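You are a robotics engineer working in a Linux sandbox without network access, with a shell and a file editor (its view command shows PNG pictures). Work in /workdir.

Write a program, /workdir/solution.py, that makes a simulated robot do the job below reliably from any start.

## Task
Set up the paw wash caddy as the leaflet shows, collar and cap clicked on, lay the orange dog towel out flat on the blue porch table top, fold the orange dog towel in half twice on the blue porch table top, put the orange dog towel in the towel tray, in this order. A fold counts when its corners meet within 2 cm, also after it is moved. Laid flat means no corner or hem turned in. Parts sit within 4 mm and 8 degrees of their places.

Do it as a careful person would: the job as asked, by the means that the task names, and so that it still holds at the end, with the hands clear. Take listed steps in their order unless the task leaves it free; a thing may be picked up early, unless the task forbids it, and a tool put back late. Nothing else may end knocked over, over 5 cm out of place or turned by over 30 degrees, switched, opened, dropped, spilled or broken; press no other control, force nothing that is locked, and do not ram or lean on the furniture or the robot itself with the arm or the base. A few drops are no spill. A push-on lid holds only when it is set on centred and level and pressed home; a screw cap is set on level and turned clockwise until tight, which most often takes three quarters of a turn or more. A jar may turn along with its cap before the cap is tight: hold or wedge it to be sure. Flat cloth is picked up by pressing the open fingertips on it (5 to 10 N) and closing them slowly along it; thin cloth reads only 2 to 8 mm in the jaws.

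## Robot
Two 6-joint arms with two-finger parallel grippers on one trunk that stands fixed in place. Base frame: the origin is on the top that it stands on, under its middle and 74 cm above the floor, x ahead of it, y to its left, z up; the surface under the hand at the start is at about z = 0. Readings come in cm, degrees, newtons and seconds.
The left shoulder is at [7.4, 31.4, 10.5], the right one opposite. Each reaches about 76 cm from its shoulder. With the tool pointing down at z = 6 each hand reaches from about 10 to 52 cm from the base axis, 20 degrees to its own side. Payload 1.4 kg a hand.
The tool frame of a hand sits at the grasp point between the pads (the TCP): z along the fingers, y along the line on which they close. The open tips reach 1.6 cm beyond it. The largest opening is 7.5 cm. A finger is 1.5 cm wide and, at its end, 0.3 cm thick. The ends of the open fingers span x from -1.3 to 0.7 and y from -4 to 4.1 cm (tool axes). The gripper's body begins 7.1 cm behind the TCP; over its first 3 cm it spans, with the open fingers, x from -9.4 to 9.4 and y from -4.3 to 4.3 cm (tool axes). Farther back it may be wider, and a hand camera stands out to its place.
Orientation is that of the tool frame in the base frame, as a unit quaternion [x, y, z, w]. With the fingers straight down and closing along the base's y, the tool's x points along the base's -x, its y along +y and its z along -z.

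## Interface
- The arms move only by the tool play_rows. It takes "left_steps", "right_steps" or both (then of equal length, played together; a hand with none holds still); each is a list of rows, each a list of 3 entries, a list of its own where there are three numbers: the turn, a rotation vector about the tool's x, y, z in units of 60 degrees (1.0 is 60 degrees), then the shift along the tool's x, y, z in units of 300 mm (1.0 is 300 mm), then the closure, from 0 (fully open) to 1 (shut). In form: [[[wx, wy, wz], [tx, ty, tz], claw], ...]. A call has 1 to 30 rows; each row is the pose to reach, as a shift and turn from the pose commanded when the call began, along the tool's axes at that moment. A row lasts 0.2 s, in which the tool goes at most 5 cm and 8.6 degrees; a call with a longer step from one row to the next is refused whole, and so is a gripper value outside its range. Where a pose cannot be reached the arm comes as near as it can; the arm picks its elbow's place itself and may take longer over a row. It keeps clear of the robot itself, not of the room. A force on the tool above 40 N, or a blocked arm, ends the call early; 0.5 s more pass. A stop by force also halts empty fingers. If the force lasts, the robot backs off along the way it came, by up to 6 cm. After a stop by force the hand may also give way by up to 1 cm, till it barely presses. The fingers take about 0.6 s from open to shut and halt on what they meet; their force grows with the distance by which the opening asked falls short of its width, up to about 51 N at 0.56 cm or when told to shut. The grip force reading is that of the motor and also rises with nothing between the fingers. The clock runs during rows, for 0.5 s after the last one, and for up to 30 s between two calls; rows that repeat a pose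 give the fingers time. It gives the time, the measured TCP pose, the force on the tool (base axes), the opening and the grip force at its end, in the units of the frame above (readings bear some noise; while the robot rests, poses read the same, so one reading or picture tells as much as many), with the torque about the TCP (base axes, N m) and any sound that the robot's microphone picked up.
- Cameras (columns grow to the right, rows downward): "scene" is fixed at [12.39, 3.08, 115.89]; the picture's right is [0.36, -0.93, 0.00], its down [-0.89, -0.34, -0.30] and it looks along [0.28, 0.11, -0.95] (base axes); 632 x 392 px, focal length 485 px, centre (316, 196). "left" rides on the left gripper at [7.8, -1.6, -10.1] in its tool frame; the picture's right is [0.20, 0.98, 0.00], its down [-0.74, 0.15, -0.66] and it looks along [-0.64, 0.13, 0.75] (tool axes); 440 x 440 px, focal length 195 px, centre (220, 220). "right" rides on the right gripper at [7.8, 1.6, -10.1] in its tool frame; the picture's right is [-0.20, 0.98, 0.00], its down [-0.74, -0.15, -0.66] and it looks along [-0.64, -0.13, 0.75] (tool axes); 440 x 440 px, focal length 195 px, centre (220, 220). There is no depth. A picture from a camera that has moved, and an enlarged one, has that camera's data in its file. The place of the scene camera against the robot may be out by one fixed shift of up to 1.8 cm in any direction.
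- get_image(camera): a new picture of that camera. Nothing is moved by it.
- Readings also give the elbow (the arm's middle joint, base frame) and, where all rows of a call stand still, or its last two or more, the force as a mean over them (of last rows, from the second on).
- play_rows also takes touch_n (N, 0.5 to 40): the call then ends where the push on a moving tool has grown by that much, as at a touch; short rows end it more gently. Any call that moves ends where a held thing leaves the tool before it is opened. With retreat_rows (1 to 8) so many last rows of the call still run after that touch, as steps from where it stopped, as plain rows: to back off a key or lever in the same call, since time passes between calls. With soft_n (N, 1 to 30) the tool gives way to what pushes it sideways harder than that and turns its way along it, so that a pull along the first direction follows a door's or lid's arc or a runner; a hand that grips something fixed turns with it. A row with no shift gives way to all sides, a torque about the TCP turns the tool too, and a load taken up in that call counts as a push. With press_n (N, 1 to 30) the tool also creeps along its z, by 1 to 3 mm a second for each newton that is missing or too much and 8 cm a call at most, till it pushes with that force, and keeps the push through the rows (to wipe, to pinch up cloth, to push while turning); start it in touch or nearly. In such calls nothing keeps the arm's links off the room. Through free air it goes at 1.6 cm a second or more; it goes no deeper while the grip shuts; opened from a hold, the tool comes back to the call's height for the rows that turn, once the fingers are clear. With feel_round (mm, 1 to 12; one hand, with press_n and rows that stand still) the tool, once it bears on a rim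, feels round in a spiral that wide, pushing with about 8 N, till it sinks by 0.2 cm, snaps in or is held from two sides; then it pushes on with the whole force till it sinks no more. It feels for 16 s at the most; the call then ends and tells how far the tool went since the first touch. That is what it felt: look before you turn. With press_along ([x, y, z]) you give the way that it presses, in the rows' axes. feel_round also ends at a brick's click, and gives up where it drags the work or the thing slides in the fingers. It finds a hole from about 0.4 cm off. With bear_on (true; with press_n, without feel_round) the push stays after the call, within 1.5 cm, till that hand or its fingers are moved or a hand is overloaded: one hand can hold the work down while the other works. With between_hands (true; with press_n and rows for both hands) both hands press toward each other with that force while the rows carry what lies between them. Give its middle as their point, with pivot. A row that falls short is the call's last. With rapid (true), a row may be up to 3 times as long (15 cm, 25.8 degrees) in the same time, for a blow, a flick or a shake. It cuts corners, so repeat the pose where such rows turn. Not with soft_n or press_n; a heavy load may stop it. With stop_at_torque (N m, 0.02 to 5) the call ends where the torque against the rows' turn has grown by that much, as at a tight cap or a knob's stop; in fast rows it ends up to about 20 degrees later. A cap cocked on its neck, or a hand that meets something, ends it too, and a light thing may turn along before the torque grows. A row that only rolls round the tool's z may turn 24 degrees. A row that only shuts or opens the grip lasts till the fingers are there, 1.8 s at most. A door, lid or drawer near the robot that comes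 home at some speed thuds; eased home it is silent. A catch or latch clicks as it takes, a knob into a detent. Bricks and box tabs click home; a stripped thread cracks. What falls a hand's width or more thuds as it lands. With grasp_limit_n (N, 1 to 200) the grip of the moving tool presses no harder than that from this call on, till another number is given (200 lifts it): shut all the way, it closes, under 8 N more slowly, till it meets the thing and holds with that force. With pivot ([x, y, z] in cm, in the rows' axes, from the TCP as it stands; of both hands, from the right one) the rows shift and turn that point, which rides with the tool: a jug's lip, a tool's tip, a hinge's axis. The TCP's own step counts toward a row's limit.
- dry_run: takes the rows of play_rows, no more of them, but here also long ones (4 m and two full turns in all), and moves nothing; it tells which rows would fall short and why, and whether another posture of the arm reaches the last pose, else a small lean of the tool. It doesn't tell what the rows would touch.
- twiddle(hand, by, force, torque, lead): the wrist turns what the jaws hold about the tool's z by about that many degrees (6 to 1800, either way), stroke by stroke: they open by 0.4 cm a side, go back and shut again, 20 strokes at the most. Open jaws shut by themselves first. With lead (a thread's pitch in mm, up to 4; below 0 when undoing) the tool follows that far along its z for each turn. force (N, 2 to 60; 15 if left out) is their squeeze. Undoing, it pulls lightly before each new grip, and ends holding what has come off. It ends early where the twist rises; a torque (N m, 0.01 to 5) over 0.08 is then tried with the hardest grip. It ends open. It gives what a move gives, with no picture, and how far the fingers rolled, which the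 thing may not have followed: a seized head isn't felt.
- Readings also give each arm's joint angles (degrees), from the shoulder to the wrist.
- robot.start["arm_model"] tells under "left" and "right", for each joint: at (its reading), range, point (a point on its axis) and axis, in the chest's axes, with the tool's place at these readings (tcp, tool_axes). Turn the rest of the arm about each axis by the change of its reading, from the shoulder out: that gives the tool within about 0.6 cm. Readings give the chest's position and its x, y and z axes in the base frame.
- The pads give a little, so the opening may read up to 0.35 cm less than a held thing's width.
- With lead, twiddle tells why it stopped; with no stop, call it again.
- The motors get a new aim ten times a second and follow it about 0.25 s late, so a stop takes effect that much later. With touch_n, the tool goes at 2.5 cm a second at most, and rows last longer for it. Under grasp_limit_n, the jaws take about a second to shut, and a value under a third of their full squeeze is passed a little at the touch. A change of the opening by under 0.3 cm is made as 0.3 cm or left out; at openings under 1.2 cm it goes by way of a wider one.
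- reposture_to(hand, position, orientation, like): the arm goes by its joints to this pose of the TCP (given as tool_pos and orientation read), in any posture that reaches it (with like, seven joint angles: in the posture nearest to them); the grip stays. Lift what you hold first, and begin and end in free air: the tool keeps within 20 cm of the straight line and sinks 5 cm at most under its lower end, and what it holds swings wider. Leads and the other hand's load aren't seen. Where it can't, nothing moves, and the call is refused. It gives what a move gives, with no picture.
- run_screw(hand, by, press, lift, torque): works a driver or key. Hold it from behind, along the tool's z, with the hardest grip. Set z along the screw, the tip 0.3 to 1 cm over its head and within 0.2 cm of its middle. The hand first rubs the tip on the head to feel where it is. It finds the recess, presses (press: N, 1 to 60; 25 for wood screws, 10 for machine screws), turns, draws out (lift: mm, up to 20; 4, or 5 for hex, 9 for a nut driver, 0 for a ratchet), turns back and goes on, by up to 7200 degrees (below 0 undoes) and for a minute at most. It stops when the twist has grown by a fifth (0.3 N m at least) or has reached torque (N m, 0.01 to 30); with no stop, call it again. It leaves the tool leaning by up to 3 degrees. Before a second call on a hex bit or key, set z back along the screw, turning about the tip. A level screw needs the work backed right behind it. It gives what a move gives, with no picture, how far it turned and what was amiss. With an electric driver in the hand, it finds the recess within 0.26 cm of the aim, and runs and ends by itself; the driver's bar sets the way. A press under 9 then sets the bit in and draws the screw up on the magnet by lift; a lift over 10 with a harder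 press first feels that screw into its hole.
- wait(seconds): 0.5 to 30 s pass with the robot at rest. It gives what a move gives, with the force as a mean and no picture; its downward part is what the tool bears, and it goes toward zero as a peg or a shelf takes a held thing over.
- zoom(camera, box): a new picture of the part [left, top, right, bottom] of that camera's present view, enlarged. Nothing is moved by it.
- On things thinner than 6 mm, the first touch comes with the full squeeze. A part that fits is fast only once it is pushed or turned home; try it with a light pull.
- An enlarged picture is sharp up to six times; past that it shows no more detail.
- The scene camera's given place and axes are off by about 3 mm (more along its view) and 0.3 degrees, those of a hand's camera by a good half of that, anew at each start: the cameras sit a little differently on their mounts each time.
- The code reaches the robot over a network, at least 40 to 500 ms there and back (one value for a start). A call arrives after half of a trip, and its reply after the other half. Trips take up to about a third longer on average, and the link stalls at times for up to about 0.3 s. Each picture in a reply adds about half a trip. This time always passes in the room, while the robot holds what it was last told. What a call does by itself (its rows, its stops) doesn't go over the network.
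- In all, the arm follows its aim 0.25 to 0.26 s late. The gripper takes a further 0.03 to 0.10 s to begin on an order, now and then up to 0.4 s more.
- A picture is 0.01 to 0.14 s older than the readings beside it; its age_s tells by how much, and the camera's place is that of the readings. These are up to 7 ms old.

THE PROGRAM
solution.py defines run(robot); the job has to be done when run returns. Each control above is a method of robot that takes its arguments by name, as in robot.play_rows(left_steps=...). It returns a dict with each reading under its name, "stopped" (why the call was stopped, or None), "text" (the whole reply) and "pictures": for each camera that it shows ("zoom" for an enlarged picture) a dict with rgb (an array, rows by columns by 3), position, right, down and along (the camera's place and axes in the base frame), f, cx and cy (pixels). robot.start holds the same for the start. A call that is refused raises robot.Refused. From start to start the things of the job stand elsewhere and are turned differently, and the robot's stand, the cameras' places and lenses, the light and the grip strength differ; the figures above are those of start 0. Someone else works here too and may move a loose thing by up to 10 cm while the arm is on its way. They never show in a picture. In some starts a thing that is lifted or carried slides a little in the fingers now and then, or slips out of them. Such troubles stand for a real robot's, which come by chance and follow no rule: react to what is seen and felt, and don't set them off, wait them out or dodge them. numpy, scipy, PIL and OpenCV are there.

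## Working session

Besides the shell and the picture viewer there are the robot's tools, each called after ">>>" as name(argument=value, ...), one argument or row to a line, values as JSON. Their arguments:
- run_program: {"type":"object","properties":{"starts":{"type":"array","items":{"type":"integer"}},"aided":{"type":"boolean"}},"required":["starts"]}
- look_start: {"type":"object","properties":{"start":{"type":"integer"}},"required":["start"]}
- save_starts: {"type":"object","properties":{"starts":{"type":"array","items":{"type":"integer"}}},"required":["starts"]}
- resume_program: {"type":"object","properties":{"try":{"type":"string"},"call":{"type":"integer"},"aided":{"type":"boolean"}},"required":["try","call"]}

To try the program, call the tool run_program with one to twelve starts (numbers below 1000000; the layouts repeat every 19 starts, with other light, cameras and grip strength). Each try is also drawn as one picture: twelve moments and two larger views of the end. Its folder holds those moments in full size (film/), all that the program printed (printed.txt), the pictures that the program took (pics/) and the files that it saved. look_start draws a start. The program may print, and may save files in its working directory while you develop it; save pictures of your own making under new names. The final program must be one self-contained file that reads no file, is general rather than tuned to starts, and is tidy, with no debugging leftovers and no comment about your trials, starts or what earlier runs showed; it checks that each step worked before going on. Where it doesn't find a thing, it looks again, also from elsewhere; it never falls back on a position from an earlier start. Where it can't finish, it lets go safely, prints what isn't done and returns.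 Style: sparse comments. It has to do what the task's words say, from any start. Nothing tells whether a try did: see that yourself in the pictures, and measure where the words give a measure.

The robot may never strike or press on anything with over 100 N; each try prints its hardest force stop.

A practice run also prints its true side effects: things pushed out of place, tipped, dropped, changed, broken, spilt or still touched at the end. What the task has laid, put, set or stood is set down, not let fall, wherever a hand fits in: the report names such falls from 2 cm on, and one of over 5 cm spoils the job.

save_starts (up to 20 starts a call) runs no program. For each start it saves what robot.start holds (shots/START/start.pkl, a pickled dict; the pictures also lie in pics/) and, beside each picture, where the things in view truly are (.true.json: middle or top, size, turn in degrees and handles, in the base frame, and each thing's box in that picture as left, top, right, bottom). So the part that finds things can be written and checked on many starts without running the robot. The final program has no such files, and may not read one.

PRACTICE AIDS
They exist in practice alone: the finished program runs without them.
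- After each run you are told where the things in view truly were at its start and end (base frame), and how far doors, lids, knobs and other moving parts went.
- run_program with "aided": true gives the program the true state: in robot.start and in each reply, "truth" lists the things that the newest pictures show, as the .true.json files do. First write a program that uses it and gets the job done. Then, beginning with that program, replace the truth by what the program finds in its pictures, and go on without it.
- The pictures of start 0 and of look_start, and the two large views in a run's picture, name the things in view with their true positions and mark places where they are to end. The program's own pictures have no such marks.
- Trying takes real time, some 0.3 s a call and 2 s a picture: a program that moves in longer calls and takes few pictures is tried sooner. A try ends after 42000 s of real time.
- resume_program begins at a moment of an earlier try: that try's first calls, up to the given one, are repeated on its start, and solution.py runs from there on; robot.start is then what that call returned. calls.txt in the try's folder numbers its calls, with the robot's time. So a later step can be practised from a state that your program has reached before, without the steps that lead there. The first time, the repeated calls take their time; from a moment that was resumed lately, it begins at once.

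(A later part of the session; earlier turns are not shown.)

View /workdir/v/a.png

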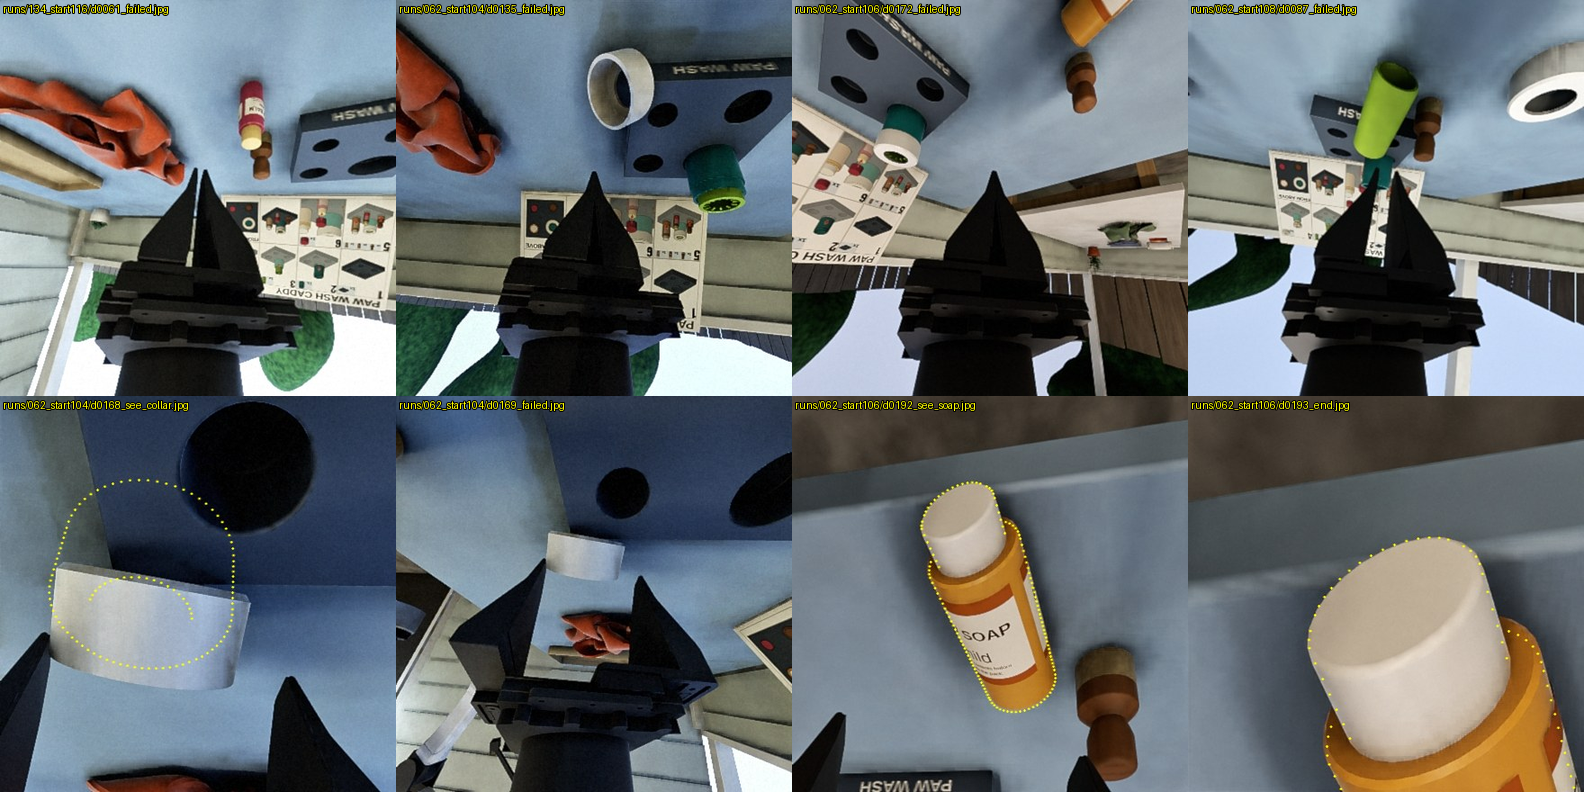

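```bash
cd /workdir && for r in 142_start134 141_start134 143_start145 143_start148 143_start143; do echo $r; grep -E "TOWEL (flat|half|quarter|tray)|resumed|PARAMS0|views" runs/$r/log.txt | cut -c1-50 | head -14 | tr '\n' ';'; echo; done; cat /tmp/cv7.log; cat src/c_edges.py
```

```text
142_start134
[504 t=0 r=158] resumed 141_start134/ck_tray_504.p;[504 t=0 r=158] PARAMS0 {'shl': 0.89, 'shr': 0.55,;[588 t=1016 r=665] TOWEL flat [[52.9, -22.7, 0.7],;[626 t=1075 r=766] TOWEL half [[37.6, -21.6, 0.8],;[639 t=1096 r=785] views half_left [(0, 85), (0, 5;[655 t=1125 r=813] views half_right [(0, 85), (0, ;[681 t=1164 r=931] TOWEL quarter [[36.9, 0.1, 0.6];[694 t=1190 r=955] views quarter [(0, 55), (-90, 3;[721 t=1241 r=1133] TOWEL tray [[32.5, -39.5, 1.3];[742 t=1270 r=1165] views tray [(0, 85), (0, 55), ;
141_start134
[473 t=0 r=1] resumed 137_start134/ck_quarter_473.;[477 t=737 r=4] TOWEL quarter [[38.4, 0.4, 2.0], [;[504 t=795 r=215] TOWEL tray [[32.1, -40.7, 2.9], ;
143_start145
[311 t=446 r=747] PARAMS0 {'shl': 0.95, 'shr': 0.5;[351 t=537 r=1156] TOWEL flat [[53.1, 17.3, 0.3], ;[385 t=587 r=1271] TOWEL half [[36.1, 18.3, 0.3], ;[398 t=611 r=1289] views half_left [(0, 85), (0, 5;[414 t=641 r=1315] views half_right [(0, 85), (0, ;[440 t=683 r=1433] TOWEL quarter [[37.3, 3.0, 3.0];[451 t=704 r=1455] views quarter [(-90, 33), (-68,;[478 t=758 r=1731] TOWEL tray [[33.4, -40.2, 3.1],;[499 t=792 r=1767] views tray [(0, 85), (0, 55), (;[499 t=792 r=1767] PARAMS0 {'shl': 0.84, 'shr': 0.;[619 t=1088 r=3039] TOWEL flat [[26.7, -22.6, 0.3];[653 t=1136 r=3209] TOWEL half [[36.9, -22.0, 1.2];[678 t=1176 r=3361] TOWEL quarter [[37.5, 0.6, 0.9;[691 t=1202 r=3385] views quarter [(0, 55), (-90, ;
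143_start148
[359 t=535 r=861] PARAMS0 {'shl': 1.09, 'shr': 0.6;[460 t=786 r=1871] TOWEL flat [[26.6, 19.2, 0.3], ;[494 t=839 r=2026] TOWEL half [[37.6, 17.8, 1.5], ;[519 t=879 r=2223] TOWEL quarter [[38.1, 0.6, 1.5];[532 t=909 r=2253] views quarter [(0, 55), (-90, 3;[559 t=963 r=2505] TOWEL tray [[31.3, -40.0, 1.3],;[580 t=996 r=2542] views tray [(0, 85), (0, 55), (;[580 t=996 r=2542] PARAMS0 {'shl': 0.98, 'shr': 0.;[638 t=1145 r=3069] TOWEL flat [[26.6, -23.0, 0.3];[671 t=1195 r=3222] TOWEL half [[38.0, -21.2, 1.2];[682 t=1216 r=3242] views half_left [(0, 85), (0, ;[698 t=1248 r=3275] views half_right [(0, 85), (0,;[724 t=1291 r=3419] TOWEL quarter [[39.7, 0.0, 0.9;[735 t=1312 r=3442] views quarter [(-90, 33), (-68;
143_start143
[315 t=399 r=716] PARAMS0 {'shl': 0.87, 'shr': 0.6;[707 t=1503 r=4278] TOWEL flat [[54.4, -22.0, 0.4];[744 t=1567 r=4409] TOWEL half [[39.1, -18.7, 0.3];[757 t=1587 r=4430] views half_left [(0, 85), (0, ;[773 t=1616 r=4460] views half_right [(0, 85), (0,;[799 t=1655 r=4585] TOWEL quarter [[37.7, 0.2, 0.3;[799 t=1655 r=4585] PARAMS0 {'shl': 1.06, 'shr': 0;
(np.float64(159.2757196772327), np.float64(0.3583670361997713), 180, np.int64(41))
lean 0.4 [156.68   0.42 180.    38.  ]
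kap 0.9 [159.56   0.35 180.    41.  ]
def ring(radius, z=0.0, n=48, centre=(0, 0)):
    """Points of a level circle, and their outward normals."""
    a = np.linspace(0, 2 * np.pi, n, endpoint=False)
    out = np.stack([np.cos(a), np.sin(a), 0 * a], 1)
    return out * radius + [centre[0], centre[1], z], out


def blurred(rgb, blur=0.8):
    return cv2.GaussianBlur(rgb.astype(np.float32), (0, 0), blur)


def hidden(view, X, balls):
    """Which of the points X lie behind one of the balls, as the camera sees them."""
    centres, radii = balls
    if not len(centres):
        return np.zeros(len(X), bool)
    d, c = X - view.eye, centres - view.eye
    far = np.linalg.norm(d, axis=1)
    along = (d / far[:, None]) @ c.T
    miss2 = (c ** 2).sum(1) - along ** 2
    return ((miss2 < radii ** 2) & (along > radii) & (along < far[:, None])).any(1)


def join(*groups):
    return np.vstack([g[0] for g in groups]), np.concatenate([g[1] for g in groups])


NOTHING = (np.zeros((0, 3)), np.zeros(0))


def edge_normals(view, P, tangent, outward):
    u = view.project(P)
    t = view.project(P + 0.01 * tangent) - u
    n = unit(np.stack([-t[:, 1], t[:, 0]], 1))
    return u, n * np.where(((view.project(P + 0.01 * outward) - u) * n).sum(1) < 0, -1, 1)[:, None]


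def search_edges(img, u, n, reach, strength):
    """The best step along each normal. strength(inner, outer) rates the colours on its two sides."""
    pace = max(0.5, reach / 16)
    s = np.arange(-reach - 1.5, reach + 1.51, pace)
    k = max(1, int(round(1.0 / pace)))
    v = sample(img, u[:, None] + n[:, None] * s[None, :, None])
    rate, s = strength(v[:, :-2 * k], v[:, 2 * k:]), s[k:-k]
    best = np.clip((rate * (1 - 0.3 * (s / s[-1]) ** 2)).argmax(1), 1, len(s) - 2)
    a, b, c = (rate[np.arange(len(u)), best + d] for d in (-1, 0, 1))
    fine = np.clip(0.5 * (a - c) / np.minimum(a - 2 * b + c, -1e-6), -1, 1)
    return u + n * (s[best] + pace * fine)[:, None], b


def fit_steps(residual, x, weight, prior, steps=3):
    """Robust Gauss-Newton; residual(x) is in units of its noise, prior is an information matrix about 0."""
    for _ in range(steps):
        r = residual(x)
        J = np.stack([(residual(x + 1e-3 * e) - r) / 1e-3 for e in np.eye(len(x))], 1)
        w = weight / (1 + r ** 2 / 4) ** 2
        H = J.T @ (J * w[:, None])
        x = x - np.linalg.solve(H + prior, J.T @ (w * r) + prior @ x)
    return x, H
```

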